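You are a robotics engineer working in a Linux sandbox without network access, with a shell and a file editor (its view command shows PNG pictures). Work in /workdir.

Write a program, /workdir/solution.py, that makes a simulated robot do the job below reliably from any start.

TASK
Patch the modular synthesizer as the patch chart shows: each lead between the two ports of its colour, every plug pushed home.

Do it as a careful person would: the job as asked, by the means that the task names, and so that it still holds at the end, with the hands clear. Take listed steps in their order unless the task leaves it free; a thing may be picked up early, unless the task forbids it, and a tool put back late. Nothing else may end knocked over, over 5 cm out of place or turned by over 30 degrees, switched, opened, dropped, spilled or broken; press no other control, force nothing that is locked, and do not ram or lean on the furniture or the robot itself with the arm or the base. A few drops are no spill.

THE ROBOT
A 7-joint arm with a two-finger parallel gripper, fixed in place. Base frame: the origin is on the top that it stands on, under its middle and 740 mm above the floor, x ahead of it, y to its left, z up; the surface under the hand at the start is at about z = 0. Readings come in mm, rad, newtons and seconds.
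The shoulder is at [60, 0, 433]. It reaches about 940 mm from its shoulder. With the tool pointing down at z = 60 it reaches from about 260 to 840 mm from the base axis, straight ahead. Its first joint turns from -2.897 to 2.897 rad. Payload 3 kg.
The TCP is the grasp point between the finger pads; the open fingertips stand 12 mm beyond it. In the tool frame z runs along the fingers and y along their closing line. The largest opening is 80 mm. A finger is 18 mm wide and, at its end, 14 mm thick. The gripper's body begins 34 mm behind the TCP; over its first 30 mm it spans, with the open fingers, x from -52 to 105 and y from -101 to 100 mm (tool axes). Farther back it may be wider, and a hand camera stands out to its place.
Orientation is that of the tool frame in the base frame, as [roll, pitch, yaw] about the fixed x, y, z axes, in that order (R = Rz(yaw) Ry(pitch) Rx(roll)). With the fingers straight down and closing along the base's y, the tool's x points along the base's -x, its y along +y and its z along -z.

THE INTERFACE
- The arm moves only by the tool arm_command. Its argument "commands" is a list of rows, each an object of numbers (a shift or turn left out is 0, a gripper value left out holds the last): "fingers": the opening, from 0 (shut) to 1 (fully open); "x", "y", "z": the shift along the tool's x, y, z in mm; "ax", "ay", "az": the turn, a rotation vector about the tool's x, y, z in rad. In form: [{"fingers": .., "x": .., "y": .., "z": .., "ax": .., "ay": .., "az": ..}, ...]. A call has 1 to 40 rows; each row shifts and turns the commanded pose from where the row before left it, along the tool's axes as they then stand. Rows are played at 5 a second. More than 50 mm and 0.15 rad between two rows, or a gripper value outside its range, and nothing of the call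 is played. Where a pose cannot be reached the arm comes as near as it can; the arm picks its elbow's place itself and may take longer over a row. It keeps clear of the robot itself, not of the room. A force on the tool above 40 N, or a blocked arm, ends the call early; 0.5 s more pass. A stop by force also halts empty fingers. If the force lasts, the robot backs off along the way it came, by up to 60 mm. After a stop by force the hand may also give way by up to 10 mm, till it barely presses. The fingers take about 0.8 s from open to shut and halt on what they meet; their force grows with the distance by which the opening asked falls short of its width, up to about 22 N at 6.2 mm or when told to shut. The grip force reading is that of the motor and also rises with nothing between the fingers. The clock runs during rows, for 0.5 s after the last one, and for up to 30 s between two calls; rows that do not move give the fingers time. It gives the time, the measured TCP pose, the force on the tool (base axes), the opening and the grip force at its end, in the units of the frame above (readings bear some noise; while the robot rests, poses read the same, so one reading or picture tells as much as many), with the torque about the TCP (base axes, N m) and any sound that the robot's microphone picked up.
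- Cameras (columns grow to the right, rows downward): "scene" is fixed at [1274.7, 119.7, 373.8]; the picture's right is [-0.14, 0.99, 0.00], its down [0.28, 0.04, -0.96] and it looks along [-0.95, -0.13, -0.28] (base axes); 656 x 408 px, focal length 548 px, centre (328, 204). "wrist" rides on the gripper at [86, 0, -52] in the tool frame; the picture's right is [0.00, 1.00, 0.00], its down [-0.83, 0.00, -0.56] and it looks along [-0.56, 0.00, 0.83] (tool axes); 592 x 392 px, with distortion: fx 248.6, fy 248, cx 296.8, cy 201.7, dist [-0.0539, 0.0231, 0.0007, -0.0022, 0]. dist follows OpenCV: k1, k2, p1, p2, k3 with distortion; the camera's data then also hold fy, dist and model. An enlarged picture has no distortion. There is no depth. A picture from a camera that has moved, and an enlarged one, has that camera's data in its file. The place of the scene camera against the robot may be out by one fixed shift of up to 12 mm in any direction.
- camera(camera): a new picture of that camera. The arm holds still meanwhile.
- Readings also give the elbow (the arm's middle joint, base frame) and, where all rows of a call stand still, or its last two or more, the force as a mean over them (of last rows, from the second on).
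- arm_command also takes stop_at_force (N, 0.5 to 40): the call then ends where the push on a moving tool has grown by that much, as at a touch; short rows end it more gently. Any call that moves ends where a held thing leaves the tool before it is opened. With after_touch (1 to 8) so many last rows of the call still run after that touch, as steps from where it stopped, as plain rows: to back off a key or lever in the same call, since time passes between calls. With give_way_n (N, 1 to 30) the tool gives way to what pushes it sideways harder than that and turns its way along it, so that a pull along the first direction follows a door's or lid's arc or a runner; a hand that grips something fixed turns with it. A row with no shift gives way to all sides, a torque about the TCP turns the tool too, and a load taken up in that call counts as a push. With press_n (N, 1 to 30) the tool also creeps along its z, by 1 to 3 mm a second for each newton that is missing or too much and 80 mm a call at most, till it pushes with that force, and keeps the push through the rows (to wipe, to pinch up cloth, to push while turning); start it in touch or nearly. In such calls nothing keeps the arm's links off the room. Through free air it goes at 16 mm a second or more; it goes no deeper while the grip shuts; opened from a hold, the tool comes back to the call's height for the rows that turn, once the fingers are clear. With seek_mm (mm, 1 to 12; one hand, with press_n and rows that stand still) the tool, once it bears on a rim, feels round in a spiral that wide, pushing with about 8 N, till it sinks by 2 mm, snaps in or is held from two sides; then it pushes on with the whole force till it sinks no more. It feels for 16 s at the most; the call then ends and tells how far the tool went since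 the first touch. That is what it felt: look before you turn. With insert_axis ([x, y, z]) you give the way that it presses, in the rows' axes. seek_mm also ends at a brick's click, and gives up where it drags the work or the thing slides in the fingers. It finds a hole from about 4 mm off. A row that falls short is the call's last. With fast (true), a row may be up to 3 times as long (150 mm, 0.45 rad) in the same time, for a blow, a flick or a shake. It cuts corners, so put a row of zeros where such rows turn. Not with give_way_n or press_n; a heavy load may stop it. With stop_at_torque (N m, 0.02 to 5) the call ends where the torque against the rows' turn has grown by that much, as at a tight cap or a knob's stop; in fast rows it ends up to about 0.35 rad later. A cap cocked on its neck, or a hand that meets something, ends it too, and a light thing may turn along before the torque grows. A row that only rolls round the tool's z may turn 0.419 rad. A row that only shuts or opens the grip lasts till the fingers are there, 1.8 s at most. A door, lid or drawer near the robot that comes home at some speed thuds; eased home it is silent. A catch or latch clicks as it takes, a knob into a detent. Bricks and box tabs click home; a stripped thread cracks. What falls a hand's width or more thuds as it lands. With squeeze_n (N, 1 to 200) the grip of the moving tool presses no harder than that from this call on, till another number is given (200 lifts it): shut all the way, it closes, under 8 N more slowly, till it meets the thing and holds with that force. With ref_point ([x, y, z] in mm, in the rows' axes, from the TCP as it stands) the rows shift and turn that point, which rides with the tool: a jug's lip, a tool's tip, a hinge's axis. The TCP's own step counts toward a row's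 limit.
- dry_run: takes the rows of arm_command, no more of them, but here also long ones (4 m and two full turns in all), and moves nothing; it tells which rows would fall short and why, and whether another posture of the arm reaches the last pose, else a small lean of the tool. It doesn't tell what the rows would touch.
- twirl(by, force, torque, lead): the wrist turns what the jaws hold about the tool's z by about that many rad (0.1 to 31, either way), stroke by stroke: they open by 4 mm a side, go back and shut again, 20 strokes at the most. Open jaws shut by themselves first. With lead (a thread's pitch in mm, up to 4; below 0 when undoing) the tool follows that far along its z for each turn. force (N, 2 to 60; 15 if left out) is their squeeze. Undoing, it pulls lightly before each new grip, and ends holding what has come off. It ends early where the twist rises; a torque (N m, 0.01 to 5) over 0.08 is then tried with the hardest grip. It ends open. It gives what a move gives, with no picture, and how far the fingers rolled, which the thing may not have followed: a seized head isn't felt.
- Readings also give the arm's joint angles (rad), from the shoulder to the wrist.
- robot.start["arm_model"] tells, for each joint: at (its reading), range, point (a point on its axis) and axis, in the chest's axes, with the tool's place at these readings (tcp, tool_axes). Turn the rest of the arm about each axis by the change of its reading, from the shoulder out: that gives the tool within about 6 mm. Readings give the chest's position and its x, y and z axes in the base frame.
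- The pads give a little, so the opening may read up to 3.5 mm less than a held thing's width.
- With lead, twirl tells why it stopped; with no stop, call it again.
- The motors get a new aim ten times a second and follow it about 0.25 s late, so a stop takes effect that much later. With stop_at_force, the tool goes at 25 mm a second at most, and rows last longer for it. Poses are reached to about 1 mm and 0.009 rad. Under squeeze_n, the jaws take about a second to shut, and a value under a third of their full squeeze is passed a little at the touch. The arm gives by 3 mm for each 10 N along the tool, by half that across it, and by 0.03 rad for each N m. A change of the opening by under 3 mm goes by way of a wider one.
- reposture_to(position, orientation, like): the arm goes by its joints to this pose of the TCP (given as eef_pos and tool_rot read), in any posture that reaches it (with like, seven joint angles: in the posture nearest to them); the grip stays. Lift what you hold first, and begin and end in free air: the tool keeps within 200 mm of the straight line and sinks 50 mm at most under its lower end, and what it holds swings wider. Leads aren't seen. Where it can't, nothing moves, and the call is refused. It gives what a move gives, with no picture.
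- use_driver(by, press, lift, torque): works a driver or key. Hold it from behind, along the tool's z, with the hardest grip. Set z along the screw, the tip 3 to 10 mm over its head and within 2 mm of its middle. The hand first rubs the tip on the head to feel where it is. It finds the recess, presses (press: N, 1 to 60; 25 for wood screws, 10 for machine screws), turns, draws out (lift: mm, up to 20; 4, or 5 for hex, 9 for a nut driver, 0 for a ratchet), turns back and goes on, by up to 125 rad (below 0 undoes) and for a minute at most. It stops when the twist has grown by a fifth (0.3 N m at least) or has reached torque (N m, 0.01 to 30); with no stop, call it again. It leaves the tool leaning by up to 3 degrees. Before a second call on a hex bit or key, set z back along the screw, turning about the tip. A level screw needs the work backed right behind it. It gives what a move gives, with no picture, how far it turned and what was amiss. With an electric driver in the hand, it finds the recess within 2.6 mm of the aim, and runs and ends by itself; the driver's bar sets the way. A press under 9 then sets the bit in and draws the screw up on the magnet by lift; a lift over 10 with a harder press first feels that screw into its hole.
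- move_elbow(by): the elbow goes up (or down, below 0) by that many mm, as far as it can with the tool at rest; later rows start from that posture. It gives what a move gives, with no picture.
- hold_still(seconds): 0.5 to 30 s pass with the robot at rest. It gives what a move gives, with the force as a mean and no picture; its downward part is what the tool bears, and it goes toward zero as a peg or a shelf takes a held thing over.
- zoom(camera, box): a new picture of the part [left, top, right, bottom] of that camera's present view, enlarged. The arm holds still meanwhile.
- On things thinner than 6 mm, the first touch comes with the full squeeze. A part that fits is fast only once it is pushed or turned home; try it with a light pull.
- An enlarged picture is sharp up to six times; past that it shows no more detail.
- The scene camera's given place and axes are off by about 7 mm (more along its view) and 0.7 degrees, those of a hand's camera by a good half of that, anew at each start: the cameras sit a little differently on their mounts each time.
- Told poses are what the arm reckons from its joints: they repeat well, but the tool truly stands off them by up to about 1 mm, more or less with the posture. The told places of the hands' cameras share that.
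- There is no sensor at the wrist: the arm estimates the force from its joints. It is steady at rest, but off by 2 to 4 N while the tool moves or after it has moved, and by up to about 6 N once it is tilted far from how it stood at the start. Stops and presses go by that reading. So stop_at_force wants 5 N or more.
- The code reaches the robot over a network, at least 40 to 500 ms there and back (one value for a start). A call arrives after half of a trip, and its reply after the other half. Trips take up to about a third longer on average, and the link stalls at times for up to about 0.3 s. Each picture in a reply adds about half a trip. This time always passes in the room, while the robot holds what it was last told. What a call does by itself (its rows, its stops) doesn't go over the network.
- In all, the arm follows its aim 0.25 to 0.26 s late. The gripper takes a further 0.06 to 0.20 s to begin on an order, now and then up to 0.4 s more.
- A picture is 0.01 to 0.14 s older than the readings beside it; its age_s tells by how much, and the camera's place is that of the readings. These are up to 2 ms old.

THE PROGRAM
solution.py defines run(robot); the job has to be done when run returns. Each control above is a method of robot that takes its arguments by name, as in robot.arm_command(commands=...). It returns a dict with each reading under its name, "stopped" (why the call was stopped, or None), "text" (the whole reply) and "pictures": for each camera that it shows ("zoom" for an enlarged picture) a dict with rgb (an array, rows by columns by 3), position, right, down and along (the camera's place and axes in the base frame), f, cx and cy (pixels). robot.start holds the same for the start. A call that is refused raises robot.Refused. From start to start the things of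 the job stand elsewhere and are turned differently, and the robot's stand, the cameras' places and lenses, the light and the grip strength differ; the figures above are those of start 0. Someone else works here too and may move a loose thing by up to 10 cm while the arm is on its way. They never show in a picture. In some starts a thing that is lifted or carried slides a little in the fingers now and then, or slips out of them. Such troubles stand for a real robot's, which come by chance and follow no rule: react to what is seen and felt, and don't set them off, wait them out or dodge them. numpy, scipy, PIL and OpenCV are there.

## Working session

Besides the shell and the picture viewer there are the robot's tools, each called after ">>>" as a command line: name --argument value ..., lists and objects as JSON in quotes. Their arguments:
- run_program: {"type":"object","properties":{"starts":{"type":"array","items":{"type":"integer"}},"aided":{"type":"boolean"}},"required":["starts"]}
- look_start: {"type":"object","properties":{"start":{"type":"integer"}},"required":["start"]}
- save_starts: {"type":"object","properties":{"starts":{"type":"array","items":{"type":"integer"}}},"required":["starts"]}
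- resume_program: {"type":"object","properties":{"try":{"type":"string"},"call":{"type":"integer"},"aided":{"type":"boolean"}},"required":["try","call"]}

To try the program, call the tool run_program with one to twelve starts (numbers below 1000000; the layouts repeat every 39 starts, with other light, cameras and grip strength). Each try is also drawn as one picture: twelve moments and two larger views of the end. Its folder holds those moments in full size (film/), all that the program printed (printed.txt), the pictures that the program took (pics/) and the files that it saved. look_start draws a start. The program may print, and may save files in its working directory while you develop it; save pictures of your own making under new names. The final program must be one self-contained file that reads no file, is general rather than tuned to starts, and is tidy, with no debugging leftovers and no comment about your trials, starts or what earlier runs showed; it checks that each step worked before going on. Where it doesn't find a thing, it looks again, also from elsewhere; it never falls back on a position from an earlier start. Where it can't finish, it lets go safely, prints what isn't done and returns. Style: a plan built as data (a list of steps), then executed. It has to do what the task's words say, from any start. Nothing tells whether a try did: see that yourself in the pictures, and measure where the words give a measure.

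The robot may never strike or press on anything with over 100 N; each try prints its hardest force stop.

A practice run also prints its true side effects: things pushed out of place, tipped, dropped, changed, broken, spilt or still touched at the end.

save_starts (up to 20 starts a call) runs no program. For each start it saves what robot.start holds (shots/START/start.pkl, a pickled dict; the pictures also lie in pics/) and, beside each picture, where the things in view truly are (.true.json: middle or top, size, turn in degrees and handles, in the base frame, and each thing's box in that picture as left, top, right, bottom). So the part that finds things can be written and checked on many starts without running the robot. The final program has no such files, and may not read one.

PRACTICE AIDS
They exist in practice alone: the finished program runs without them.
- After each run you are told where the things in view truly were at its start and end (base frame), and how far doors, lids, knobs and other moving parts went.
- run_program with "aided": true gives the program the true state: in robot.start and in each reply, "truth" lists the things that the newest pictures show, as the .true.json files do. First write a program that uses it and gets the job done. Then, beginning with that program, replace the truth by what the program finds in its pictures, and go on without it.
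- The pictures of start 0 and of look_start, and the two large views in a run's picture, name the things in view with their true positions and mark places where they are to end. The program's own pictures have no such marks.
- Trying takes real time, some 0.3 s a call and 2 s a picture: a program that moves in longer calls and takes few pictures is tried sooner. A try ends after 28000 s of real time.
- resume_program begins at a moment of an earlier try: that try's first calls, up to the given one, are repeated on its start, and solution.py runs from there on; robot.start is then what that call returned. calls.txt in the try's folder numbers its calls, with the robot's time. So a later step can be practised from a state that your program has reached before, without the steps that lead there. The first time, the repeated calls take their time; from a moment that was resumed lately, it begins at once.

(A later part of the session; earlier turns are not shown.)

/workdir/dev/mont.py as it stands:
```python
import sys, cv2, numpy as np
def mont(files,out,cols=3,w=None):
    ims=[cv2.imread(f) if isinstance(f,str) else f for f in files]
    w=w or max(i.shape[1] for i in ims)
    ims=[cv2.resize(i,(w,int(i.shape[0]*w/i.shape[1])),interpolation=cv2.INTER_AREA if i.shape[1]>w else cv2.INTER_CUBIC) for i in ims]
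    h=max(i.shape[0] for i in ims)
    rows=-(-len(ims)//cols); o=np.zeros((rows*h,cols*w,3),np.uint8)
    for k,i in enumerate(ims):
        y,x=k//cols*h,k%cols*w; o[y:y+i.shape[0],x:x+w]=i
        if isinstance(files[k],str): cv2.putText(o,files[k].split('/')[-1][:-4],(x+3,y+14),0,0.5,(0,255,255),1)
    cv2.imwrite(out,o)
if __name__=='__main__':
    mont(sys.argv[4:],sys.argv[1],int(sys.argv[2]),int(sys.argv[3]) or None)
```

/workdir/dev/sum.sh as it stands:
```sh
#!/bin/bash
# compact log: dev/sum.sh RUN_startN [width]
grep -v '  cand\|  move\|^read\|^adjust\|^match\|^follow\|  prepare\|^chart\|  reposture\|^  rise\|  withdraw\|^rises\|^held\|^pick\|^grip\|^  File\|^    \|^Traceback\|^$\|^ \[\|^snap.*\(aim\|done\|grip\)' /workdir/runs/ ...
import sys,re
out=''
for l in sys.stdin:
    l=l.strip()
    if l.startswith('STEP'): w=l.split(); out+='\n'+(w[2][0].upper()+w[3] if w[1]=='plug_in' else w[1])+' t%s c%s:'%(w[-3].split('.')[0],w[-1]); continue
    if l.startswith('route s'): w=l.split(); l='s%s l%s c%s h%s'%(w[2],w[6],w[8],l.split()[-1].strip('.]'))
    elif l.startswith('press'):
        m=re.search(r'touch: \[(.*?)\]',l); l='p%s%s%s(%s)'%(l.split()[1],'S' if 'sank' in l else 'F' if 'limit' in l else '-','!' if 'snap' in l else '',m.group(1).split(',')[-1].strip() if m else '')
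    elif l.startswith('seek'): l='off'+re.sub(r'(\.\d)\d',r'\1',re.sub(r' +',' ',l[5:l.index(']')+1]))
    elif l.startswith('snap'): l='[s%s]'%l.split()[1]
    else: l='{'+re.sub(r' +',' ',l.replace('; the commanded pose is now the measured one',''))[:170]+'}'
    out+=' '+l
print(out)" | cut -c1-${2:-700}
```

>>> run_program --starts '[89,58,43,48,49,52,66,41,44,45]'

```text
start 89: the program ran to its end; ended at 1022 s after 422 calls; force stops 0; side effects: none; picture: runs/029_start89/film.png
truly, at the start (base frame, mm): red patch lead middle [552.0, -68.0, 14.0]; red plug middle [531.0, 14.0, 17.0], turned 0.0 degrees; red plug middle [575.0, 13.0, 17.0], turned 0.0 degrees; yellow patch lead middle [289.0, -66.0, 14.0]; yellow plug middle [267.0, 15.0, 17.0], turned 0.0 degrees; yellow plug middle [311.0, 15.0, 17.0], turned 0.0 degrees; green patch lead middle [640.0, -68.0, 14.0]; green plug middle [619.0, 13.0, 17.0], turned 0.0 degrees; green plug middle [663.0, 13.0, 17.0], turned 0.0 degrees; blue patch lead middle [376.0, -66.0, 14.0]; blue plug middle [355.0, 15.0, 17.0], turned 0.0 degrees; blue plug middle [399.0, 14.0, 17.0], turned 0.0 degrees; orange patch lead middle [729.0, -68.0, 14.0]; orange plug middle [707.0, 13.0, 17.0], turned 0.0 degrees; orange plug middle [751.0, 13.0, 17.0], turned 0.0 degrees; purple patch lead middle [465.0, -67.0, 14.0]
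truly, at the end (base frame, mm): red patch lead middle [400.0, 57.0, 142.0]; red plug middle [372.0, 81.0, 69.0], turned 1.0 degrees; red plug middle [427.0, 80.0, 68.0], turned -5.0 degrees; yellow patch lead middle [491.0, 107.0, 135.0]; yellow plug middle [537.0, 80.0, 68.0], turned -178.0 degrees; yellow plug middle [427.0, 118.0, 68.0], turned -8.0 degrees; green patch lead middle [424.0, 108.0, 100.0]; green plug middle [372.0, 119.0, 68.0], turned 8.0 degrees; green plug middle [482.0, 80.0, 68.0], turned 142.0 degrees; blue patch lead middle [537.0, 85.0, 127.0]; blue plug middle [592.0, 80.0, 69.0], turned -6.0 degrees; blue plug middle [482.0, 118.0, 68.0], turned 5.0 degrees; orange patch lead middle [628.0, 97.0, 147.0]; orange plug middle [647.0, 79.0, 68.0], turned 159.0 degrees; orange plug middle [592.0, 118.0, 68.0], turned 28.0 degrees; purple patch lead middle [607.0, 115.0, 89.0]
plug_in: the way to the jack is out of reach
plug_in: the way to the jack is out of reach
All the leads are patched.

start 58: the program ran to its end; ended at 977 s after 399 calls; force stops 0; side effects: none; picture: runs/029_start58/film.png
truly, at the start (base frame, mm): red patch lead middle [546.0, -69.0, 14.0]; red plug middle [525.0, 13.0, 17.0], turned -1.0 degrees; red plug middle [569.0, 12.0, 17.0], turned -1.0 degrees; yellow patch lead middle [282.0, -65.0, 14.0]; yellow plug middle [261.0, 16.0, 17.0], turned -1.0 degrees; yellow plug middle [305.0, 16.0, 17.0], turned -1.0 degrees; green patch lead middle [634.0, -70.0, 14.0]; green plug middle [613.0, 11.0, 17.0], turned -1.0 degrees; green plug middle [657.0, 11.0, 17.0], turned -1.0 degrees; blue patch lead middle [370.0, -66.0, 14.0]; blue plug middle [349.0, 15.0, 17.0], turned -1.0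 degrees; blue plug middle [393.0, 14.0, 17.0], turned -1.0 degrees; orange patch lead middle [722.0, -71.0, 14.0]; orange plug middle [701.0, 10.0, 17.0], turned -1.0 degrees; orange plug middle [745.0, 9.0, 17.0], turned -1.0 degrees; purple patch lead middle [458.0, -67.0, 14.0]
truly, at the end (base frame, mm): red patch lead middle [402.0, 77.0, 148.0]; red plug middle [422.0, 80.0, 68.0], turned 171.0 degrees; red plug middle [367.0, 81.0, 71.0], turned -4.0 degrees; yellow patch lead middle [490.0, 119.0, 113.0]; yellow plug middle [531.0, 78.0, 68.0], turned 128.0 degrees; yellow plug middle [422.0, 118.0, 68.0], turned 38.0 degrees; green patch lead middle [433.0, 121.0, 124.0]; green plug middle [367.0, 119.0, 68.0], turned -14.0 degrees; green plug middle [477.0, 79.0, 68.0], turned -77.0 degrees; blue patch lead middle [532.0, 97.0, 136.0]; blue plug middle [586.0, 78.0, 68.0], turned 4.0 degrees; blue plug middle [477.0, 117.0, 68.0], turned -14.0 degrees; orange patch lead middle [612.0, 83.0, 145.0]; orange plug middle [587.0, 116.0, 68.0], turned 20.0 degrees; orange plug middle [642.0, 77.0, 68.0], turned -30.0 degrees; purple patch lead middle [605.0, 106.0, 87.0]
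plug_in: the red plug went in without a snap
All the leads are patched.

start 43: the program ran to its end; ended at 914 s after 398 calls; force stops 0; side effects: none; picture: runs/029_start43/film.png
truly, at the start (base frame, mm): red patch lead middle [547.0, -68.0, 14.0]; red plug middle [527.0, 13.0, 17.0], turned -1.0 degrees; red plug middle [571.0, 12.0, 17.0], turned -1.0 degrees; yellow patch lead middle [283.0, -62.0, 14.0]; yellow plug middle [263.0, 19.0, 17.0], turned -1.0 degrees; yellow plug middle [307.0, 18.0, 17.0], turned -1.0 degrees; green patch lead middle [635.0, -70.0, 14.0]; green plug middle [615.0, 11.0, 17.0], turned -1.0 degrees; green plug middle [659.0, 10.0, 17.0], turned -1.0 degrees; blue patch lead middle [371.0, -64.0, 14.0]; blue plug middle [351.0, 17.0, 17.0], turned -1.0 degrees; blue plug middle [395.0, 16.0, 17.0], turned -1.0 degrees; orange patch lead middle [723.0, -71.0, 14.0]; orange plug middle [703.0, 10.0, 17.0], turned -1.0 degrees; orange plug middle [747.0, 9.0, 17.0], turned -1.0 degrees; purple patch lead middle [459.0, -66.0, 14.0]
truly, at the end (base frame, mm): red patch lead middle [399.0, 64.0, 139.0]; red plug middle [424.0, 81.0, 68.0], turned -5.0 degrees; red plug middle [369.0, 83.0, 69.0], turned 2.0 degrees; yellow patch lead middle [475.0, 106.0, 128.0]; yellow plug middle [534.0, 79.0, 68.0], turned -13.0 degrees; yellow plug middle [425.0, 120.0, 68.0], turned -10.0 degrees; green patch lead middle [437.0, 130.0, 110.0]; green plug middle [370.0, 121.0, 68.0], turned 31.0 degrees; green plug middle [479.0, 81.0, 68.0], turned -65.0 degrees; blue patch lead middle [549.0, 123.0, 124.0]; blue plug middle [589.0, 78.0, 68.0], turned 145.0 degrees; blue plug middle [480.0, 119.0, 68.0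], turned 41.0 degrees; orange patch lead middle [618.0, 85.0, 145.0]; orange plug middle [590.0, 116.0, 68.0], turned 34.0 degrees; orange plug middle [644.0, 77.0, 68.0], turned -3.0 degrees; purple patch lead middle [602.0, 118.0, 114.0]
All the leads are patched.

start 48: the program ran to its end; ended at 981 s after 406 calls; force stops 0; side effects: none; picture: runs/029_start48/film.png
truly, at the start (base frame, mm): red patch lead middle [561.0, -165.0, 14.0]; red plug middle [538.0, -84.0, 17.0], turned 1.0 degrees; red plug middle [582.0, -84.0, 17.0], turned 1.0 degrees; yellow patch lead middle [297.0, -168.0, 14.0]; yellow plug middle [274.0, -88.0, 17.0], turned 1.0 degrees; yellow plug middle [318.0, -87.0, 17.0], turned 1.0 degrees; green patch lead middle [649.0, -164.0, 14.0]; green plug middle [626.0, -83.0, 17.0], turned 1.0 degrees; green plug middle [670.0, -83.0, 17.0], turned 1.0 degrees; blue patch lead middle [385.0, -167.0, 14.0]; blue plug middle [362.0, -87.0, 17.0], turned 1.0 degrees; blue plug middle [406.0, -86.0, 17.0], turned 1.0 degrees; orange patch lead middle [737.0, -162.0, 14.0]; orange plug middle [714.0, -82.0, 17.0], turned 1.0 degrees; orange plug middle [758.0, -82.0, 17.0], turned 1.0 degrees; purple patch lead middle [473.0, -166.0, 14.0]
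truly, at the end (base frame, mm): red patch lead middle [382.0, -22.0, 105.0]; red plug middle [413.0, -58.0, 29.0], turned -46.0 degrees; red plug middle [433.0, -20.0, 68.0], turned -137.0 degrees; yellow patch lead middle [495.0, 29.0, 114.0]; yellow plug middle [543.0, -18.0, 68.0], turned 171.0 degrees; yellow plug middle [432.0, 18.0, 68.0], turned 106.0 degrees; green patch lead middle [445.0, 22.0, 131.0]; green plug middle [488.0, -19.0, 68.0], turned 163.0 degrees; green plug middle [378.0, 18.0, 68.0], turned 29.0 degrees; blue patch lead middle [555.0, 20.0, 135.0]; blue plug middle [598.0, -18.0, 68.0], turned 170.0 degrees; blue plug middle [487.0, 19.0, 69.0], turned 78.0 degrees; orange patch lead middle [642.0, 17.0, 141.0]; orange plug middle [653.0, -17.0, 68.0], turned 157.0 degrees; orange plug middle [597.0, 20.0, 68.0], turned 108.0 degrees; purple patch lead middle [593.0, 56.0, 104.0]
plug_in: the red plug went in without a snap
plug_in: no red plug lay where it could be taken
All the leads are patched.

start 49: the program ran to its end; ended at 1516 s after 647 calls; force stops 1, the hardest at 40 N; side effects: none; picture: runs/029_start49/film.png
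truly, at the start (base frame, mm): red patch lead middle [544.0, -55.0, 14.0]; red plug middle [522.0, 26.0, 17.0], turned 0.0 degrees; red plug middle [566.0, 26.0, 17.0], turned 0.0 degrees; yellow patch lead middle [280.0, -54.0, 14.0]; yellow plug middle [258.0, 26.0, 17.0], turned 0.0 degrees; yellow plug middle [302.0, 26.0, 17.0], turned 0.0 degrees; green patch lead middle [632.0, -55.0, 14.0]; green plug middle [610.0, 26.0, 17.0], turned 0.0 degrees; green plug middle [654.0, 26.0, 17.0], turned 0.0 degrees; blue patch lead middle [368.0, -55.0, 14.0]; blue plug middle [346.0, 26.0, 17.0], turned 0.0 degrees; blue plug middle [390.0, 26.0, 17.0], turned 0.0 degrees; orange patch lead middle [720.0, -55.0, 14.0]; orange plug middle [698.0, 26.0, 17.0], turned 0.0 degrees; orange plug middle [742.0, 25.0, 17.0], turned 0.0 degrees; purple patch lead middle [456.0, -55.0, 14.0]
truly, at the end (base frame, mm): red patch lead middle [281.0, 122.0, 78.0]; red plug middle [280.0, 45.0, 17.0], turned -3.0 degrees; red plug middle [343.0, 156.0, 77.0], turned -48.0 degrees; yellow patch lead middle [459.0, 153.0, 118.0]; yellow plug middle [506.0, 121.0, 68.0], turned 0.0 degrees; yellow plug middle [406.0, 181.0, 68.0], turned 6.0 degrees; green patch lead middle [376.0, 119.0, 76.0]; green plug middle [352.0, 192.0, 68.0], turned 175.0 degrees; green plug middle [323.0, 86.0, 17.0], turned -95.0 degrees; blue patch lead middle [489.0, 126.0, 106.0]; blue plug middle [559.0, 110.0, 68.0], turned -43.0 degrees; blue plug middle [460.0, 170.0, 68.0], turned -43.0 degrees; orange patch lead middle [589.0, 113.0, 146.0]; orange plug middle [567.0, 147.0, 68.0], turned 17.0 degrees; orange plug middle [613.0, 99.0, 68.0], turned -4.0 degrees; purple patch lead middle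 [578.0, 143.0, 102.0]
plug_in: a move was stopped (stopped in row 3: the force on the tool passed its limit at 40 N (the readings are from after the stop); the commanded pose is now the measured one)
plug_in: no blue plug lay where it could be taken
plug_in: the fingers missed the yellow plug's barrel
plug_in: the red plug went in without a snap
plug_in: a plug has come out again
plug_in: no green plug lay where it could be taken
plug_in: no green plug lay where it could be taken
plug_in: no green plug lay where it could be taken
plug_in: a plug has come out again
plug_in: no green plug lay where it could be taken
plug_in: no green plug lay where it could be taken
plug_in: no green plug lay where it could be taken

start 52: the program ran to its end; ended at 935 s after 386 calls; force stops 0; side effects: none; picture: runs/029_start52/film.png
truly, at the start (base frame, mm): red patch lead middle [211.0, 433.0, 14.0]; red plug middle [285.0, 393.0, 17.0], turned -134.0 degrees; red plug middle [254.0, 361.0, 17.0], turned -134.0 degrees; yellow patch lead middle [395.0, 623.0, 14.0]; yellow plug middle [468.0, 583.0, 17.0], turned -134.0 degrees; yellow plug middle [437.0, 551.0, 17.0], turned -134.0 degrees; green patch lead middle [150.0, 370.0, 14.0]; green plug middle [223.0, 329.0, 17.0], turned -134.0 degrees; green plug middle [193.0, 298.0, 17.0], turned -134.0 degrees; blue patch lead middle [334.0, 560.0, 14.0]; blue plug middle [407.0, 519.0, 17.0], turned -134.0 degrees; blue plug middle [376.0, 488.0, 17.0], turned -134.0 degrees; orange patch lead middle [89.0, 306.0, 14.0]; orange plug middle [162.0, 266.0, 17.0], turned -134.0 degrees; orange plug middle [132.0, 234.0, 17.0], turned -134.0 degrees; purple patch lead middle [272.0, 496.0, 14.0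]
truly, at the end (base frame, mm): red patch lead middle [423.0, 428.0, 145.0]; red plug middle [443.0, 462.0, 68.0], turned -65.0 degrees; red plug middle [405.0, 422.0, 68.0], turned -124.0 degrees; yellow patch lead middle [378.0, 361.0, 142.0]; yellow plug middle [329.0, 343.0, 68.0], turned 4.0 degrees; yellow plug middle [432.0, 395.0, 68.0], turned -94.0 degrees; green patch lead middle [410.0, 423.0, 140.0]; green plug middle [471.0, 435.0, 68.0], turned -114.0 degrees; green plug middle [367.0, 382.0, 68.0], turned -146.0 degrees; blue patch lead middle [340.0, 321.0, 142.0]; blue plug middle [290.0, 303.0, 68.0], turned 5.0 degrees; blue plug middle [394.0, 356.0, 68.0], turned -94.0 degrees; orange patch lead middle [277.0, 278.0, 145.0]; orange plug middle [318.0, 277.0, 68.0], turned -98.0 degrees; orange plug middle [252.0, 264.0, 68.0], turned -133.0 degrees; purple patch lead middle [305.0, 268.0, 123.0]
All the leads are patched.

start 66: the program ran to its end; ended at 781 s after 375 calls; force stops 0; side effects: none; picture: runs/029_start66/film.png
truly, at the start (base frame, mm): red patch lead middle [170.0, 463.0, 14.0]; red plug middle [244.0, 423.0, 16.0], turned -134.0 degrees; red plug middle [213.0, 391.0, 16.0], turned -134.0 degrees; yellow patch lead middle [353.0, 653.0, 14.0]; yellow plug middle [427.0, 613.0, 16.0], turned -134.0 degrees; yellow plug middle [396.0, 582.0, 16.0], turned -134.0 degrees; green patch lead middle [110.0, 400.0, 14.0]; green plug middle [183.0, 359.0, 16.0], turned -134.0 degrees; green plug middle [153.0, 328.0, 16.0], turned -134.0 degrees; blue patch lead middle [292.0, 590.0, 14.0]; blue plug middle [366.0, 550.0, 16.0], turned -134.0 degrees; blue plug middle [335.0, 518.0, 16.0],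 turned -134.0 degrees; orange patch lead middle [49.0, 336.0, 14.0]; orange plug middle [122.0, 296.0, 16.0], turned -134.0 degrees; orange plug middle [92.0, 264.0, 16.0], turned -134.0 degrees; purple patch lead middle [232.0, 526.0, 14.0]
truly, at the end (base frame, mm): red patch lead middle [387.0, 460.0, 144.0]; red plug middle [402.0, 492.0, 68.0], turned -62.0 degrees; red plug middle [364.0, 453.0, 68.0], turned -98.0 degrees; yellow patch lead middle [338.0, 390.0, 141.0]; yellow plug middle [288.0, 373.0, 68.0], turned 12.0 degrees; yellow plug middle [392.0, 426.0, 68.0], turned -95.0 degrees; green patch lead middle [369.0, 460.0, 137.0]; green plug middle [430.0, 466.0, 68.0], turned -90.0 degrees; green plug middle [326.0, 413.0, 68.0], turned -109.0 degrees; blue patch lead middle [300.0, 351.0, 142.0]; blue plug middle [250.0, 334.0, 68.0], turned 18.0 degrees; blue plug middle [354.0, 386.0, 68.0], turned -91.0 degrees; orange patch lead middle [240.0, 307.0, 144.0]; orange plug middle [277.0, 307.0, 68.0], turned -93.0 degrees; orange plug middle [212.0, 294.0, 68.0], turned -125.0 degrees; purple patch lead middle [265.0, 298.0, 119.0]
All the leads are patched.

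start 41: the program ran to its end; ended at 974 s after 407 calls; force stops 0; side effects: none; picture: runs/029_start41/film.png
truly, at the start (base frame, mm): red patch lead middle [454.0, 108.0, 14.0]; red plug middle [476.0, 27.0, 17.0], turned 180.0 degrees; red plug middle [432.0, 27.0, 17.0], turned -180.0 degrees; yellow patch lead middle [718.0, 107.0, 14.0]; yellow plug middle [740.0, 27.0, 17.0], turned 180.0 degrees; yellow plug middle [696.0, 27.0, 17.0], turned -180.0 degrees; green patch lead middle [366.0, 108.0, 14.0]; green plug middle [388.0, 27.0, 17.0], turned 180.0 degrees; green plug middle [344.0, 27.0, 17.0], turned -180.0 degrees; blue patch lead middle [630.0, 107.0, 14.0]; blue plug middle [652.0, 27.0, 17.0], turned 180.0 degrees; blue plug middle [608.0, 27.0, 17.0], turned -180.0 degrees; orange patch lead middle [278.0, 107.0, 14.0]; orange plug middle [300.0, 27.0, 17.0], turned 180.0 degrees; orange plug middle [256.0, 27.0, 17.0], turned -180.0 degrees; purple patch lead middle [542.0, 107.0, 14.0]
truly, at the end (base frame, mm): red patch lead middle [598.0, -51.0, 144.0]; red plug middle [635.0, -40.0, 68.0], turned -112.0 degrees; red plug middle [580.0, -40.0, 68.0], turned -158.0 degrees; yellow patch lead middle [516.0, -76.0, 138.0]; yellow plug middle [470.0, -40.0, 68.0], turned 22.0 degrees; yellow plug middle [580.0, -78.0, 68.0], turned -89.0 degrees; green patch lead middle [583.0, -45.0, 141.0]; green plug middle [635.0, -78.0, 68.0], turned -148.0 degrees; green plug middle [525.0, -40.0, 68.0], turned -167.0 degrees; blue patch lead middle [463.0, -68.0, 142.0]; blue plug middle [415.0, -41.0, 68.0], turned 5.0 degrees; blue plug middle [525.0, -78.0, 68.0], turned -121.0 degrees; orange patch lead middle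 [386.0, -51.0, 146.0]; orange plug middle [415.0, -79.0, 68.0], turned -137.0 degrees; orange plug middle [360.0, -41.0, 68.0], turned 140.0 degrees; purple patch lead middle [406.0, -46.0, 90.0]
plug_in: the purple lead lay over the jack
plug_in: the purple lead lay over the jack
All the leads are patched.

start 44: the program ran to its end; ended at 761 s after 362 calls; force stops 0; side effects: none; picture: runs/029_start44/film.png
truly, at the start (base frame, mm): red patch lead middle [446.0, 165.0, 14.0]; red plug middle [469.0, 84.0, 17.0], turned -179.0 degrees; red plug middle [425.0, 83.0, 17.0], turned -179.0 degrees; yellow patch lead middle [710.0, 169.0, 14.0]; yellow plug middle [733.0, 89.0, 17.0], turned -179.0 degrees; yellow plug middle [689.0, 88.0, 17.0], turned -179.0 degrees; green patch lead middle [358.0, 163.0, 14.0]; green plug middle [381.0, 83.0, 17.0], turned -179.0 degrees; green plug middle [337.0, 82.0, 17.0], turned -179.0 degrees; blue patch lead middle [622.0, 168.0, 14.0]; blue plug middle [645.0, 88.0, 17.0], turned -179.0 degrees; blue plug middle [601.0, 87.0, 17.0], turned -179.0 degrees; orange patch lead middle [270.0, 161.0, 14.0]; orange plug middle [293.0, 81.0, 17.0], turned -179.0 degrees; orange plug middle [250.0, 80.0, 17.0], turned -179.0 degrees; purple patch lead middle [534.0, 166.0, 14.0]
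truly, at the end (base frame, mm): red patch lead middle [594.0, 6.0, 142.0]; red plug middle [630.0, 21.0, 68.0], turned -105.0 degrees; red plug middle [575.0, 20.0, 68.0], turned -130.0 degrees; yellow patch lead middle [520.0, 8.0, 142.0]; yellow plug middle [576.0, -18.0, 68.0], turned -143.0 degrees; yellow plug middle [465.0, 18.0, 68.0], turned -164.0 degrees; green patch lead middle [577.0, 14.0, 142.0]; green plug middle [631.0, -17.0, 68.0], turned -148.0 degrees; green plug middle [520.0, 19.0, 68.0], turned 170.0 degrees; blue patch lead middle [459.0, -6.0, 142.0]; blue plug middle [410.0, 17.0, 68.0], turned -16.0 degrees; blue plug middle [521.0, -19.0, 68.0], turned -148.0 degrees; orange patch lead middle [382.0, 9.0, 146.0]; orange plug middle [411.0, -21.0, 68.0], turned -155.0 degrees; orange plug middle [355.0, 16.0, 68.0], turned 151.0 degrees; purple patch lead middle [396.0, 3.0, 114.0]
All the leads are patched.

start 45: the program ran to its end; ended at 823 s after 367 calls; force stops 0; side effects: none; picture: runs/029_start45/film.png
truly, at the start (base frame, mm): red patch lead middle [450.0, 164.0, 14.0]; red plug middle [471.0, 82.0, 17.0], turned 179.0 degrees; red plug middle [427.0, 83.0, 17.0], turned 179.0 degrees; yellow patch lead middle [714.0, 158.0, 14.0]; yellow plug middle [734.0, 77.0, 17.0], turned 179.0 degrees; yellow plug middle [691.0, 78.0, 17.0], turned 179.0 degrees; green patch lead middle [363.0, 165.0, 14.0]; green plug middle [383.0, 84.0, 17.0], turned 179.0 degrees; green plug middle [339.0, 85.0, 17.0], turned 179.0 degrees; blue patch lead middle [626.0, 160.0, 14.0]; blue plug middle [647.0, 79.0, 17.0], turned 179.0 degrees; blue plug middle [603.0, 80.0, 17.0], turned 179.0 degrees; orange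 patch lead middle [274.0, 166.0, 14.0]; orange plug middle [295.0, 86.0, 17.0], turned 179.0 degrees; orange plug middle [251.0, 86.0, 17.0], turned 179.0 degrees; purple patch lead middle [538.0, 161.0, 14.0]
truly, at the end (base frame, mm): red patch lead middle [592.0, 4.0, 146.0]; red plug middle [574.0, 14.0, 68.0], turned 30.0 degrees; red plug middle [629.0, 13.0, 68.0], turned -105.0 degrees; yellow patch lead middle [511.0, -9.0, 141.0]; yellow plug middle [464.0, 16.0, 68.0], turned -34.0 degrees; yellow plug middle [573.0, -24.0, 68.0], turned -139.0 degrees; green patch lead middle [566.0, -10.0, 141.0]; green plug middle [519.0, 15.0, 68.0], turned -49.0 degrees; green plug middle [628.0, -25.0, 68.0], turned -163.0 degrees; blue patch lead middle [456.0, -9.0, 142.0]; blue plug middle [409.0, 17.0, 68.0], turned -29.0 degrees; blue plug middle [518.0, -23.0, 68.0], turned -131.0 degrees; orange patch lead middle [377.0, 6.0, 146.0]; orange plug middle [408.0, -21.0, 68.0], turned -148.0 degrees; orange plug middle [354.0, 18.0, 68.0], turned 151.0 degrees; purple patch lead middle [392.0, 6.0, 106.0]
All the leads are patched.
```

```bash
cd /workdir; for s in 89 58 43 48; do echo "== $s"; dev/sum.sh 029_start$s 620; done
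```

```text
== 89

survey t0 c0:
P5B t30 c23: s43 l30 c4.7 h28 p11S!(-5.5) off[-0.0 -0.2 0.7]
P3B t104 c52: s54 l160 c1.5 h28 p11S!(-5.9) off[0.1 0.2 0.4]
O4B t160 c80: s40 l20 c6.7 h28 p11S(-5.2) p18S!(-4.4) off[ 0.5 -2.3 -0.5]
O5F t235 c108: s54 l-180 c2.7 h28 p11S!(-12.1) off[-0.7 -0.9 -0.7 ]
B2B t290 c132: s48 l0 c6.4 h28 p11S!(-5.7) off[ 0.4 0.0 -0.0]
B4F t363 c161: s54 l170 c3.2 h28 p11S!(-11.9) off[-0.5 -0.8 0.2]
Y1B t419 c187: s48 l20 c6.3 h28 {refused [-0.64 -0.14 0.72 2.42 -0.07 1.64 -0.81] [-1.49 0.32 1.65 2.28 -0.41 1.71 -1.95] it found no way there; nothing moved} {refused [-1.06 0.07 0.95 2.47 -0.29 1.34 -1.39] [-2.06 0.85 2.03 2.64 -0.84 1.14 -3.08] it found no way there; nothing moved} {TROUBLE the way to the jack is out of reach} [s7] {SETBACK the way to the jack is out of reach} [s8]
Y1B t486 c213: {MOVED [0.49 1.6 0. ] 0.093} s48 l20 c9.8 h28 {refused [-0.62 -0.2 0.76 2.47 -0.15 1.58 -0.9 ] [-1.46 0.28 1.66 2.29 -0.47 1.71 -1.99] it found no way there; nothing moved} {TROUBLE the way to the jack is out of reach} [s9] {SETBACK the way to the jack is out of reach} [s10]
Y1B t551 c239: s-54 l0 c11.1 h28 {refused [ 0.14 -0.55 -0.23 2.78 0.07 1.35 -2.77] [ 0.94 -0.49 -0.55 2.77 -0.97 1.47 -0.61] it found no way there; nothing moved} p11S!(-13.8) off[-0.3 -3.0 0.4]
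Y3F t630 c268: s48 l160 c4.3 h28 p11S!(-12.7) off[-0.6 -0.5 -0.0]
G0B t686 c294: s48 l0 c5.9 h28 p11S!(-12.8) off[ 0.2 -1.0 -0.0]
G2F t767 c325: s36 l170 c7.0 h28 p11S!(-5.1) off[-0.0 -0.3 2.5]
R0F t847 c351: s40 l0 c16.4 h28 p11S(-5.4) p18S!(-4.3) off[-0.6 -0.1 0.6] {STOP stopped in row 5: the force on the tool changed by as much as was asked; the commanded pos [367.5 139.1 132. ] left [-0.95 18.18 93. ] [-0.2, -3.2, -2.0]} [s15]
R1F t943 c384: s54 l-170 c10.2 h28 p11S!(-6.0) off[-0.3 -0.4 -0.0]
inspect t1005 c408: {real time 2261.884}
== 58

survey t0 c0:
P5B t27 c23: s43 l40 c4.6 h28 p11S!(-6.2) off[-0.3 -0.1 0.1 ]
P3B t101 c54: s54 l160 c1.6 h28 p11S!(-5.8) off[-0.0 0.6 0.4]
O4B t159 c82: s40 l30 c7.4 h10 p11S(-7.2) p18-(-2.9) off[ 0.2 -0.8 2.7] {stands [ 0.8 -1.81 2.97] [ 0. -0.01 -1. ]} p22S!(-2.8)
O5F t252 c116: s54 l160 c5.3 h10 p11S!(-6.0) off[-0.1 0.4 0.2 ]
B2B t309 c142: s40 l-20 c10.3 h28 p11S!(-6.0) off[-0.2 -0.5 -0.0]
B4F t388 c173: s54 l160 c5.7 h28 p11S!(-6.9) off[-1.1 -1.6 -0.3]
Y1B t459 c201: s43 l20 c8.3 h28 p11S!(-6.7) off[ 0.1 0.3 -0.2]
Y3F t539 c228: s54 l150 c2.8 h28 p11S!(-5.8) off[0.2 0.2 0.3]
G0B t602 c256: s43 l-10 c7.0 h28 p11S!(-5.6) off[-0.1 -0.3 -0.3]
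G2F t685 c287: s48 l170 c7.3 h28 p11S!(-5.0) off[-0.0 0.4 1.3]
R0F t743 c311: s40 l0 c16.1 h28 p11S(-5.7) p18-(-3.2) off[0.0 1.2 3.2] {stands [0.01 1.29 3.24] [ 0.02 -0. -1. ]} p22-(-0.6) {SETBACK the red plug went in without a snap} [s11] {STOP stopped in row 5: the force on the tool changed by as much as was asked; the commanded pos [365.6 129.2 123. ] left [ 1.04 28.78 102. ] [1.6, -2.3, 0.3]} [s12]
R0F t868 c352:
R1F t881 c361: s43 l-180 c9.2 h28 p11S!(-6.4) off[ 0.1 -0.9 -0.2]
inspect t959 c385: {real time 2363.798}
== 43

survey t0 c0:
P5B t25 c23: s43 l40 c4.6 h28 p11S!(-6.1) off[ 0.6 -0.1 -1.0]
P3B t99 c54: s54 l160 c1.5 h28 p11S!(-12.5) off[ 0.1 -1.2 -0.8]
O4B t153 c82: s43 l40 c7.6 h28 p11S(-5.4) p18-(-1.2) off[0.7 0.2 3.1] {stands [-0.32 1.42 2.79] [-0.05 0.02 -1. ]} p22S!(-4.0) {STOP stopped in row 2: the force on the tool changed by as much as was asked; the commanded pos [575.8 132.6 87.1] left [-12.84 17.18 137.9 ] [2.2, -0.5, 4.1]} [s3] {STOP stopped in row 2: the force on the tool changed by as much as was asked; the commanded pos [581.9 129.5 81.1] left [ 0.5 -3.5 -3.9] [1.0, -0.9, 6.5]}
O5F t247 c119: s54 l150 c4.1 h28 p11S(-6.9) p18-(-1.4) off[ 0.1 -0.8 4.6] {stands [ 0.67 -0.02 3.12] [-0.01 -0.03 -1. ]} p22S!(-4.4)
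B2B t323 c150: s36 l30 c15.1 h28 p11S!(-6.9) off[ 0.4 0.0 -0.7]
B4F t400 c184: s54 l160 c1.5 h28 p11S!(-6.0) off[ 0.4 -0.8 -1.1]
Y1B t455 c210: s36 l-20 c14.3 h28 p11S!(-6.7) off[ 0.5 0.7 -0.8 ]
Y3F t534 c237: s48 l160 c7.3 h28 p11S!(-5.6) off[ 0.3 0.5 -0.9]
G0B t603 c263: s43 l30 c9.8 h28 {refused [-1. 0.17 1.08 2.13 -0.31 1.2 0.04] [-1.63 0.59 1.74 2.29 -0.57 1.35 -1.54] it found no way there; nothing moved} p11S!(-6.0) off[ 0.3 0.0 -0.7]
G2F t691 c297: s54 l170 c4.2 h28 p11S!(-12.5) off[-0.1 -0.8 -0.9]
R0F t748 c323: s36 l10 c15.9 h28 {refused [-1.08 0.05 1.12 2.23 -0.25 1.09 0.07] [-1.58 0.38 1.64 2.24 -0.5 1.23 -1.44] it found no way there; nothing moved} p11S(-5.7) p18S!(-5.4) off[-0.2 2.1 0.2 ]
R1F t842 c358: s-84 l-180 c9.1 h28 p11S!(-5.6) off[ 0.6 -0.4 1.0]
inspect t900 c384: {real time 2232.01}
== 48

survey t0 c0:
P5B t31 c23: s43 l-50 c6.4 h28 p11S!(-12.6) off[-0.3 0.1 0.2]
P3B t108 c52: s43 l-180 c2.0 h28 p11S!(-12.5) off[-0.0 0.7 -0.2]
O4B t172 c76: s36 l100 c17.6 h28 p11S(-5.4) p18S!(-4.3) off[ 0.2 0.9 -0.1]
O5F t255 c106: s54 l150 c5.6 h28 p11S!(-13.5) off[1.0 2.9 0.1]
B2B t313 c132: s-54 l70 c18.9 h28 {STOP stopped in row 3: the force on the tool changed by as much as was asked; the commanded pos [406.7 -95.6 31.1] left [-0.66 1.35 -3.32] [0.5, 1.1, 1.4]} p11S!(-12.6) off[-0.5 -0.8 3.2 ]
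B4F t391 c165: s54 l150 c2.7 h28 p11S!(-5.9) off[ 0.1 0.5 -0.0]
Y1B t451 c193: s43 l110 c14.1 h28 p11S!(-4.6) off[1.1 0.0 0.9]
Y3F t533 c222: s54 l160 c1.2 h28 p11S!(-5.7) off[-0.4 -0.8 -0.0]
G0B t593 c248: s-54 l20 c23.1 h28 p11S!(-13.0) off[-0.0 -1.0 1.5]
G2F t678 c280: s54 l170 c3.5 h28 p11S!(-5.4) off[-0.1 -0.0 0.2]
R0F t741 c306: s40 l-110 c15.6 h28 p11S(-4.9) p18S(-6.1) off[-0.3 0.0 2.5] {stands [-0.31 0.06 2.59] [-0. 0.04 -1. ]} p22-(-1.0) {SETBACK the red plug went in without a snap} [s11]
R0F t851 c343:
R1F t864 c351: {route none 19 16} {shift red [-171.73 2.48 57.82] [-126.18 -53.16 23.45] swing 2.1} {pinch 3.1} {SETBACK no red plug lay where it could be taken} [s12]
R1F t905 c368: {HEARD ['heard: thud']} {DOUBT red Port(column=0, row=0)} s43 l160 c8.3 h28 p11S!(-5.8) off[-0.3 -0.0 -0.2]
inspect t963 c392: {real time 2360.803}
```

```bash
cd /workdir && for s in 49; do echo "== $s"; dev/sum.sh 029_start$s 900; done; for s in 52 66 41 44 45; do echo "== $s"; dev/sum.sh 029_start$s 300 | grep '{\|p18\|p11-'; done
```

```text
== 49

survey t0 c0:
P5B t28 c23: s43 l40 c4.5 h28 p11S!(-6.3) off[ 0.2 -1.5 -0.6]
P3B t105 c54: {MOVED [0.33 1.69 0. ] 0.167} s54 l160 c1.5 h28 p11S!(-11.9) off[-0.2 -1.5 0.6]
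O4B t159 c82: s43 l40 c8.9 h28 p11S(-6.5) p18-(-2.2) off[-0.7 -1.3 2.8] {stands [-0.76 -1.31 2.86] [-0.01 -0.01 -1. ]} p22S!(-3.8) {STOP stopped in row 5: the force on the tool changed by as much as was asked; the commanded pos [554.6 165.3 124. ] left [ 0.77 -0.15 101. ] [-0.8, -0.6, -4.5]} [s3]
O5F t260 c119: s54 l170 c5.2 h28 p11S!(-5.7) off[0.7 0.6 0.1]
B2B t313 c145: s43 l-40 c14.6 h28 {refused [-0.82 0.06 1.09 2.27 -0.26 1.77 -1.77] [-1.48 0.62 1.9 2.46 -0.68 1.78 -3.12] it found no way there; nothing moved} p11S!(-7.0) off[-0.0 0.5 -0.4]
B4F t403 c177: s54 l160 c12.8 h28 {STOP stopped in row 3: the force on the tool passed its limit at 40 N (the readings are from af [345.3 48.1 62.1] left [-1.8 1.37 -7.8 ] [-0.6, 2.3, 1.2]} {SETBACK a move was stopped (stopped in row 3: the force on the tool passed its limit at 40 N (the readings are from after the stop))} [s7]
B4F t455 c197: {route none 0 0} {shift blue [-136.88 -27.79 16.76] [ -19.36 -131.92 -9.13] swing 0.5} {pinch 3.0} {SETBACK no blue plug lay where it could be taken} [s8]
B4F t520 c226: s-84 l180 c9.1 h28 p11S!(-5.8) off[ 0.8 -0.7 1.4]
Y1B t580 c252: s43 l20 c8.5 h28 p11S!(-14.2) off[-1.4 -0.7 -0.9]
Y3F t651 c279: s-72 l180 c4.6 h73 {SETBACK the fingers missed the yellow plug's barrel} [s11]
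Y3F t699 c299: s-84 l180 c15.4 h10 p11S(-7.3) p18-(-1.7) off[0.5 0.0 4.7] {stands [ 0.6 -0.24 4.28] [ 0.01 -0. -1. ]} p22S!(-4.8)
G0B t778 c332: s48 l20 c8.4 h28 p11S!(-12.9) off[-0.6 -1.7 -1.0]
G2F t856 c363: s54 l160 c8.1 h28 p11S!(-10.6) off[-1.4 -4.3 3.0]
R0F t918 c388: s40 l0 c17.1 h28 p11S(-6.1) p18-(-1.1) off[-1.6 -0.8 4.9] {stands [-1.65 -0.81 4.92] [ 0. 0.04 -1. ]} p22-(-0.2) {SETBACK the red plug went in without a snap} [s15] {STOP stopped in row 1: the force on the tool changed by as much as was asked; the commanded pos [362.7 104.7 84.4] left [ -1.74 62.51 140.6 ] [0.2, -3.3, -5.1]} [s16] {STOP stopped in row 3: the force on the tool changed by as much as was asked; the commanded pos [362. 102.2 93.2] left [-0.3 0.9 34. ] [0.3, -4.4, -5.8]} {STOP stopped in row 1: the force on the tool changed by as much as was asked; the commanded pos [361.8 102.9 95.3] left [ -0.41 65.01 129.7 ] [0.2, -2.8, -6.3]} [s17] {STOP stopped in row 1: the force on the tool changed by as much as was asked; the commanded pos [385.8 105. 109.3] left [ -1.34 65.03 115.7 ] [-3.0, -0.7, -4.1]} [s18] {STOP stopped in row 2: the force on the tool changed by as 
R0F t1053 c443: {MOVED [-13.94 50.63 0. ] -17.395} {UNFILLED green Port(column=0, row=1) inf} {SETBACK a plug has come out again} [s22]
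G0B t1073 c453: {MOVED [-0.41 -3.04 0. ] -0.196} {route none 12 6} {shift green [-131.47 -13.07 95.07] [ -21.45 -110.35 2.43] swing 1.0} {pinch 3.3} {SETBACK no green plug lay where it could be taken} [s23]
G0B t1117 c470: {route none 17 16} {shift green [-54.45 -78.58 68.93] [-22.66 -92.04 9.16] swing -0.1} {pinch 3.0} {SETBACK no green plug lay where it could be taken} [s24] {STOP stopped in row 9: the force on the tool changed by as much as was asked; the commanded pos [437.2 80.3 210.6] left [-0.8 0.09 14.4 ] [-0.6, 1.5, -1.9]} [s25] {HEARD ['heard: thud']}
G0B t1160 c489: {route none 180 10} {shift green [ -41.01 -150.31 -31.87] [ -16.5 -185. -25. ] swing 0.8} {pinch 10.0} {SETBACK no green plug lay where it could be taken} [s26]
G0B t1219 c514: s54 l180 c33.1 h28 {HEARD ['heard: pop']} p11S(-4.8) p18S!(-4.7) off[-0.3 4.7 -0.5] {STOP stopped in row 2: the force on the tool changed by as much as was asked; the commanded pos [352.3 199.1 82.1] left [ -7.64 -21.52 142.9 ] [0.2, 1.2, -3.5]} [s27] {STOP stopped in row 4: the force on the tool changed by as much as was asked; the commanded pos [346.7 185.8 73. ] left [ -4.42 -15.26 0.5 ] [-0.6, 2.7, -2.9]} {STOP stopped in row 3: the force on the tool changed by as much as was asked; the commanded pos [340.8 167.5 178.2] left [-0.34 -0.26 29.52] [0.3, 4.6, -5.5]} [s28] {STOP stopped in row 1: the force on the tool changed by as much as was asked; the commanded pos [317.6 175.2 179.7] left [-2.35 -3.62 56.79] [1.7, 1.1, -1.3]} [s29] {STOP stopped in row 3: the force on the tool changed by as much as was asked; the commanded pos [336.9 175.1 180.5] left [ 5.09 -2.48 3.54
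R0F t1315 c557: {MOVED [ 1.8 -14.3 0. ] 5.798} {UNFILLED green Port(column=0, row=1) inf} {UNFILLED green Port(column=2, row=0) inf} {SETBACK a plug has come out again} [s33]
G0B t1333 c567: s43 l30 c35.4 h28 p11S!(-12.9) off[-1.7 0.0 -1.5]
G2F t1399 c596: {route none 2 2} {shift green [-105.63 -25.99 40.84] [-124.54 -29.06 21.63] swing -0.7} {pinch 3.3} {SETBACK no green plug lay where it could be taken} [s35]
G2F t1440 c613: {route none 2 2} {shift green [-105.72 -34.57 30.8 ] [-123.9 -31.44 20.92] swing -0.5} {pinch 3.3} {SETBACK no green plug lay where it could be taken} [s36]
G2F t1477 c630: {route none 5 5} {shift green [-97.35 -39.28 26.14] [-120.53 -43.95 17.18] swing -0.3} {pinch 3.3} {SETBACK no green plug lay where it could be taken} [s37] {RuntimeError: dev limit} {real time 3384.752}
== 52
O4B t188 c84: s40 l40 c7.3 h28 p11S(-4.9) p18-(-2.6) off[ 0.0 -0.4 2.8] {stands [-0.15 -0.3 2.52] [ 0.03 0.01 -1. ]} p22S!(-2.5) {STOP stopped in row 5: the force on the tool changed by as much as was asked; the commanded pos [357.4 276.9 138. ] left [ 0.29 -0.34 87. ] [-2.3, 2.0, -2.0]} [s3]
O5F t289 c121: s-72 l170 c6.0 h28 p11S(-2.8) p18S!(-3.9) off[-0.3 0.4 0.4]
G2F t703 c287: s-62 l-180 c5.7 h28 p11S(-8.2) p18-(-1.7) off[-0.0 3.4 4.9] {stands [-0.04 3.5 4.89] [ 0.01 0. -1. ]} p22S!(-3.0)
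inspect t917 c372: {real time 2241.744}
== 66
O4B t148 c80: s40 l40 c8.5 h28 p11S(-6.4) p18-(-3.9) off[-0.1 -0.3 1.9] {stands [-0.11 -0.32 1.91] [ 0.01 0.01 -1. ]} p22S!(-2.1) {STOP stopped in row 5: the force on the tool changed by as much as was asked; the commanded pos [317.6 306.1 135.1] left [ 0.29 -0.97 89.9 ] [0.2, 3.8, -1.5]} [s3]
inspect t769 c361: {real time 1894.374}
== 41
O4B t175 c80: s40 l50 c11.6 h73 p11S(-5.4) p18S!(-4.1) off[ 0.0 -1.0 0.9]
O5F t248 c108: s48 l150 c11.6 h28 p11S(-11.8) p18S!(-1.9) off[1.3 3.3 0.9]
B2B t314 c133: {MOVED [0.38 0.86 0. ] 0.376} s40 l50 c8.0 h28 p11S!(-5.8) off[-0.1 -0.5 0.5]
B4F t378 c160: {shift purple [41.98 12.22 51.8 ] [37.96 32.31 50.07] swing 0.0} {pinch 2.7} {STOP stopped in row 3: the force on the tool changed by as much as was asked; the commanded pos [458.6 -85.5 106.5] left [ 2.02 -6.84 -0.44] [-1.3, 3.0, 0.4]} {SETBACK the purple lead lay over the jack} [s6]
B4F t416 c179: {shift purple [38.62 14.23 52.92] [36.73 -0.96 33.32] swing 0.0} {pinch 3.0} {STOP stopped in row 4: the force on the tool changed by as much as was asked; the commanded pos [461.4 -65.1 105.6] left [ 0.22 6.04 -16.29] [-0.3, -1.1, 0.8]} {SETBACK the purple lead lay over the jack} [s7
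B4F t456 c198: s-72 l-180 c7.4 h28 p11S!(-4.5) off[-0.1 -0.2 3. ] {STOP stopped in row 4: the force on the tool changed by as much as was asked; the commanded pos [413.6 15.9 93.7] left [ -0.19 43.94 131.3 ] [-0.5, -4.6, 1.3]} [s8]
G0B t672 c280: s43 l30 c4.1 h28 p11S(-9.7) p18S!(-4.7) off[ 0.5 -0.4 0.0]
inspect t957 c393: {real time 2235.771}
== 44
inspect t746 c346: {real time 1869.6}
== 45
P3B t98 c54: s-62 l-180 c5.1 h28 p11S(-8.8) p18-(-1.6) off[ 0.4 -4.6 2.8] {stands [ 0.48 -1.49 3.06] [-0. -0.05 -1. ]} p22S!(-4.0)
B2B t313 c138: s40 l50 c7.5 h28 p11S(-10.2) p18S!(-2.6) off[ 0.4 -0.7 0.7]
inspect t810 c353: {real time 1900.349}
```

```bash
cd /workdir && ls runs/029_start58/s*.png runs/029_start48/s*.png runs/029_start49/s1*.png | tr '\n' ' '; python3 dev/mont.py /tmp/m.png 3 640 runs/029_start58/s11*.png runs/029_start58/s12*.png runs/029_start48/s11*.png runs/029_start48/s12*.png runs/029_start49/s15*.png runs/029_start49/s16*.png; awk '/STEP plug_in red 0F/{f=1} f' runs/029_start58/log.txt | grep -v '  cand\|^read\|^adjust\|^follow' | cut -c1-210 | sed -n '12,75p'
```

```text
runs/029_start48/s01_done.png runs/029_start48/s02_done.png runs/029_start48/s03_done.png runs/029_start48/s04_done.png runs/029_start48/s05_done.png runs/029_start48/s06_done.png runs/029_start48/s07_done.png runs/029_start48/s08_done.png runs/029_start48/s09_done.png runs/029_start48/s10_done.png runs/029_start48/s11_setback.png runs/029_start48/s12_setback.png runs/029_start48/s13_done.png runs/029_start49/s10_done.png runs/029_start49/s11_setback.png runs/029_start49/s12_done.png runs/029_start49/s13_done.png runs/029_start49/s14_done.png runs/029_start49/s15_setback.png runs/029_start49/s16_snag.png runs/029_start49/s17_snag.png runs/029_start49/s18_snag.png runs/029_start49/s19_snag.png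 runs/029_start58/s01_done.png runs/029_start58/s02_done.png runs/029_start58/s03_done.png runs/029_start58/s04_done.png runs/029_start58/s05_done.png runs/029_start58/s06_done.png runs/029_start58/s07_done.png runs/029_start58/s08_done.png runs/029_start58/s09_done.png runs/029_start58/s10_done.png runs/029_start58/s11_setback.png runs/029_start58/s12_snag.png runs/029_start58/s13_done.png rises orange -0.5 -0.3
  rise [ 0.15 -0.29 -0.45] [-0.01 -0.02 -1.  ] [1.   0.92 0.96 1.  ]
  rise [ 0.02 -0.15 -0.35] [ 0.01 -0.02 -1.  ] [1. 1. 1. 1. 1.]
rises yellow -0.4 -0.3
  rise [ 0.18 -0.21 -0.61] [-0.   -0.01 -1.  ] [1.   0.92 0.81 1.   0.81]
  rise [ 0.04 -0.11 -0.38] [ 0.   -0.02 -1.  ] [1.   1.   0.96 1.   1.  ]
rises green -0.6 -0.4
  rise [ 0.18 -0.28 -0.77] [-0.01 -0.03 -1.  ] [0.92 0.85 0.62 0.96 1.  ]
  rise [ 0.03  0.06 -0.93] [ 0.02 -0.01 -1.  ] [1.   1.   0.96 1.   1.  ]
rises blue -0.8 -0.9
  rise [ 0.2   0.09 -1.12] [ 0.01 -0.   -1.  ] [1.   1.   1.   0.96]
  rise [-0.18 -0.5  -0.37] [-0.   -0.02 -1.  ] [0.96 0.96 0.77]
rises purple -1.1 -0.4
route slant 40 skew 0 lean 0 cost 16.1 grip 2.5 n 281 via [ -71. -132.   74.] [-14. -26.  28.]
  prepare 0.698 [1.2  1.27 1.34] 14
  move [570.   3. 350.] 7 miss 0.9 F 2 [-0.63 -0.01  0.63  2.31  0.02  0.84  1.59] dq 0.02
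  move [569. -26.  92.] 8 miss 1.8 F 2 [-0.94  0.89  0.65  2.1   0.47  0.7   0.77] dq 0.05
pick red [ 66.15 -74.32 -40.55] [ 0.    1.   -0.01] refit [-0.09 -0.3   0.15] [1.   1.   0.96 1.  ] held [ 4.15  0.   22.38]
  move [570.  -3.  41.] 3 miss 0.5 F 4 [-0.87  1.02  0.62  2.05  0.47  0.61  0.73] dq 0.01
  move [570.   3.  28.] 3 miss 1.1 F 2 [-0.85  1.05  0.61  2.02  0.47  0.6   0.72] dq 0.00
grip 9.5 [ 1.1  -0.03  0.72]
  move [570.   3. 350.] 12 miss 0.8 F 2 [-0.54 -0.02  0.54  2.31  0.01  0.84  1.59] dq 0.01
  prepare inf [3.68 4.39 6.4 ] 3
  reposture [ 0.22 -0.58 -0.41  2.82 -0.29  0.89 -3.24] [ 0.02 -0.   -0.02 -0.   -0.02  0.    0.02] None [-0.15  0.12 -0.3 ]
  move [300. -41. 225.] 8 miss 0.5 F 3 [ 0.4  -0.16 -0.28  2.89 -0.64  1.03 -3.46] dq 0.01
  move [367.  92. 116.] 14 miss 1.6 F 3 [ 0.58  0.38 -0.08  2.62 -0.89  0.76 -3.35] dq 0.03
held [-0.32  0.12  0.26] -0.716 0.372
  move [367.  91.  98.] 2 miss 0.7 F 5 [ 0.58  0.44 -0.08  2.6  -0.92  0.73 -3.31] dq 0.00
  move [367.  91.  93.] 1 miss 0.7 F 4 [ 0.58  0.45 -0.09  2.59 -0.93  0.72 -3.29] dq 0.01
press 11 4.5 stopped in row 3: it sank and bears again, or is held from two sides; the commanded pose is now the measured one ['the tool went since the first touch: [-0.5, 0.9, -5.7]'] 9.7 [2.5, -3.6, 0.7]
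press 18 1 None ['the tool went since the first touch: [-0.1, 0.1, -3.2]'] 9.7 [0.3, -2.6, 7.3]
seek [0.01 1.29 3.24] False bias [-0.36  0.11  0.  ]
held [-7.8  -0.26 -1.2 ] 56.15 0.128
stands [0.01 1.29 3.24] [ 0.02 -0.   -1.  ]
  move [367.  92.  80.] 1 miss 0.8 F 6 [ 0.55  0.5  -0.05  2.56 -0.96  0.72 -3.26] dq 0.01
press 22 1 None ['the tool went since the first touch: [-0.1, 0.0, -0.6]'] 9.7 [5.6, -0.7, 6.3]
SETBACK the red plug went in without a snap
snap 11 setback
  withdraw 0 3.201
STOP stopped in row 5: the force on the tool changed by as much as was asked; the commanded pos [365.6 129.2 123. ] left [  1.04  28.78 102.  ] [1.6, -2.3, 0.3]
snap 12 snag
  move [366. 113. 149.] 5 miss 0.8 F 3 [ 0.51  0.28  0.06  2.62 -0.8   0.87 -3.41] dq 0.01
  withdraw 1 2.975
  move [368. 178. 226.] 7 miss 0.5 F 3 [ 0.56  0.13  0.17  2.53 -0.58  1.1  -3.53] dq 0.01
  move [382. 118. 350.] 8 miss 0.9 F 2 [ 0.43 -0.53 -0.08  2.82 -0.05  0.85 -3.5 ] dq 0.01
STEP plug_in red 0F 868.1 call 352
  prepare inf [1.13 1.15 1.25] 19
  reposture [-0.41 -0.14  0.21  2.43  0.34  1.21 -1.54] [ 0.08 -0.   -0.08  0.   -0.01 -0.01  0.01] None [ 0.38 -0.37 -0.07]
  reposture [-1.25 -0.43  0.51  2.72  0.72  1.57  0.43] [ 0.06  0.02 -0.05 -0.   -0.02 -0.02  0.02] None [0.39 0.03 0.2 ]
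  move [322. -88. 173.] 4 miss 0.9 F 3 [-1.16  0.23  0.46  2.72  0.69  0.98  0.27] dq 0.05
  move [ 397. -144.  188.] 3 miss 1.5 F 4 [-1.21  0.47  0.44  2.35  0.58  1.25  0.41] dq 0.03
  move [472. -90. 173.] 3 miss 0.7 F 1 [-1.02  0.47  0.52  2.36  0.68  0.97  0.53] dq 0.02
  move [472. -90. 350.] 4 miss 1.5 F 3 [-1.09 -0.03  0.57  2.38  0.75  1.36  0.68] dq 0.01
  rise [ 0.1  -0.45  0.26] [ 0.02 -0.02 -1.  ] [1.   0.81 1.  ]
rises red 0.3 inf
  rise [-0.2  -0.47 -0.7 ] [-0.01 -0.02 -1.  ] [0.65 1.   1.  ]
  rise [-0.84 -0.7  -0.62] [-0.07 -0.04 -1.  ] [0.88 0.92]
rises orange -0.7 -0.6
  rise [-0.02 -0.66 -0.64] [ 0.    0.01 -1.  ] [1.   0.92 1.  ]
  rise [ 0.08 -0.28 -0.83] [ 0.01 -0.01 -1.  ] [1. 1. 1.]
rises yellow -0.6 -0.8
  rise [ 0.14 -0.74 -0.53] [-0.01 -0.05 -1.  ] [1.   0.54 1.  ]
  rise [ 0.01 -0.57 -0.54] [-0.01 -0.03 -1.  ] [1. 1. 1.]
rises green -0.5 -0.5
```

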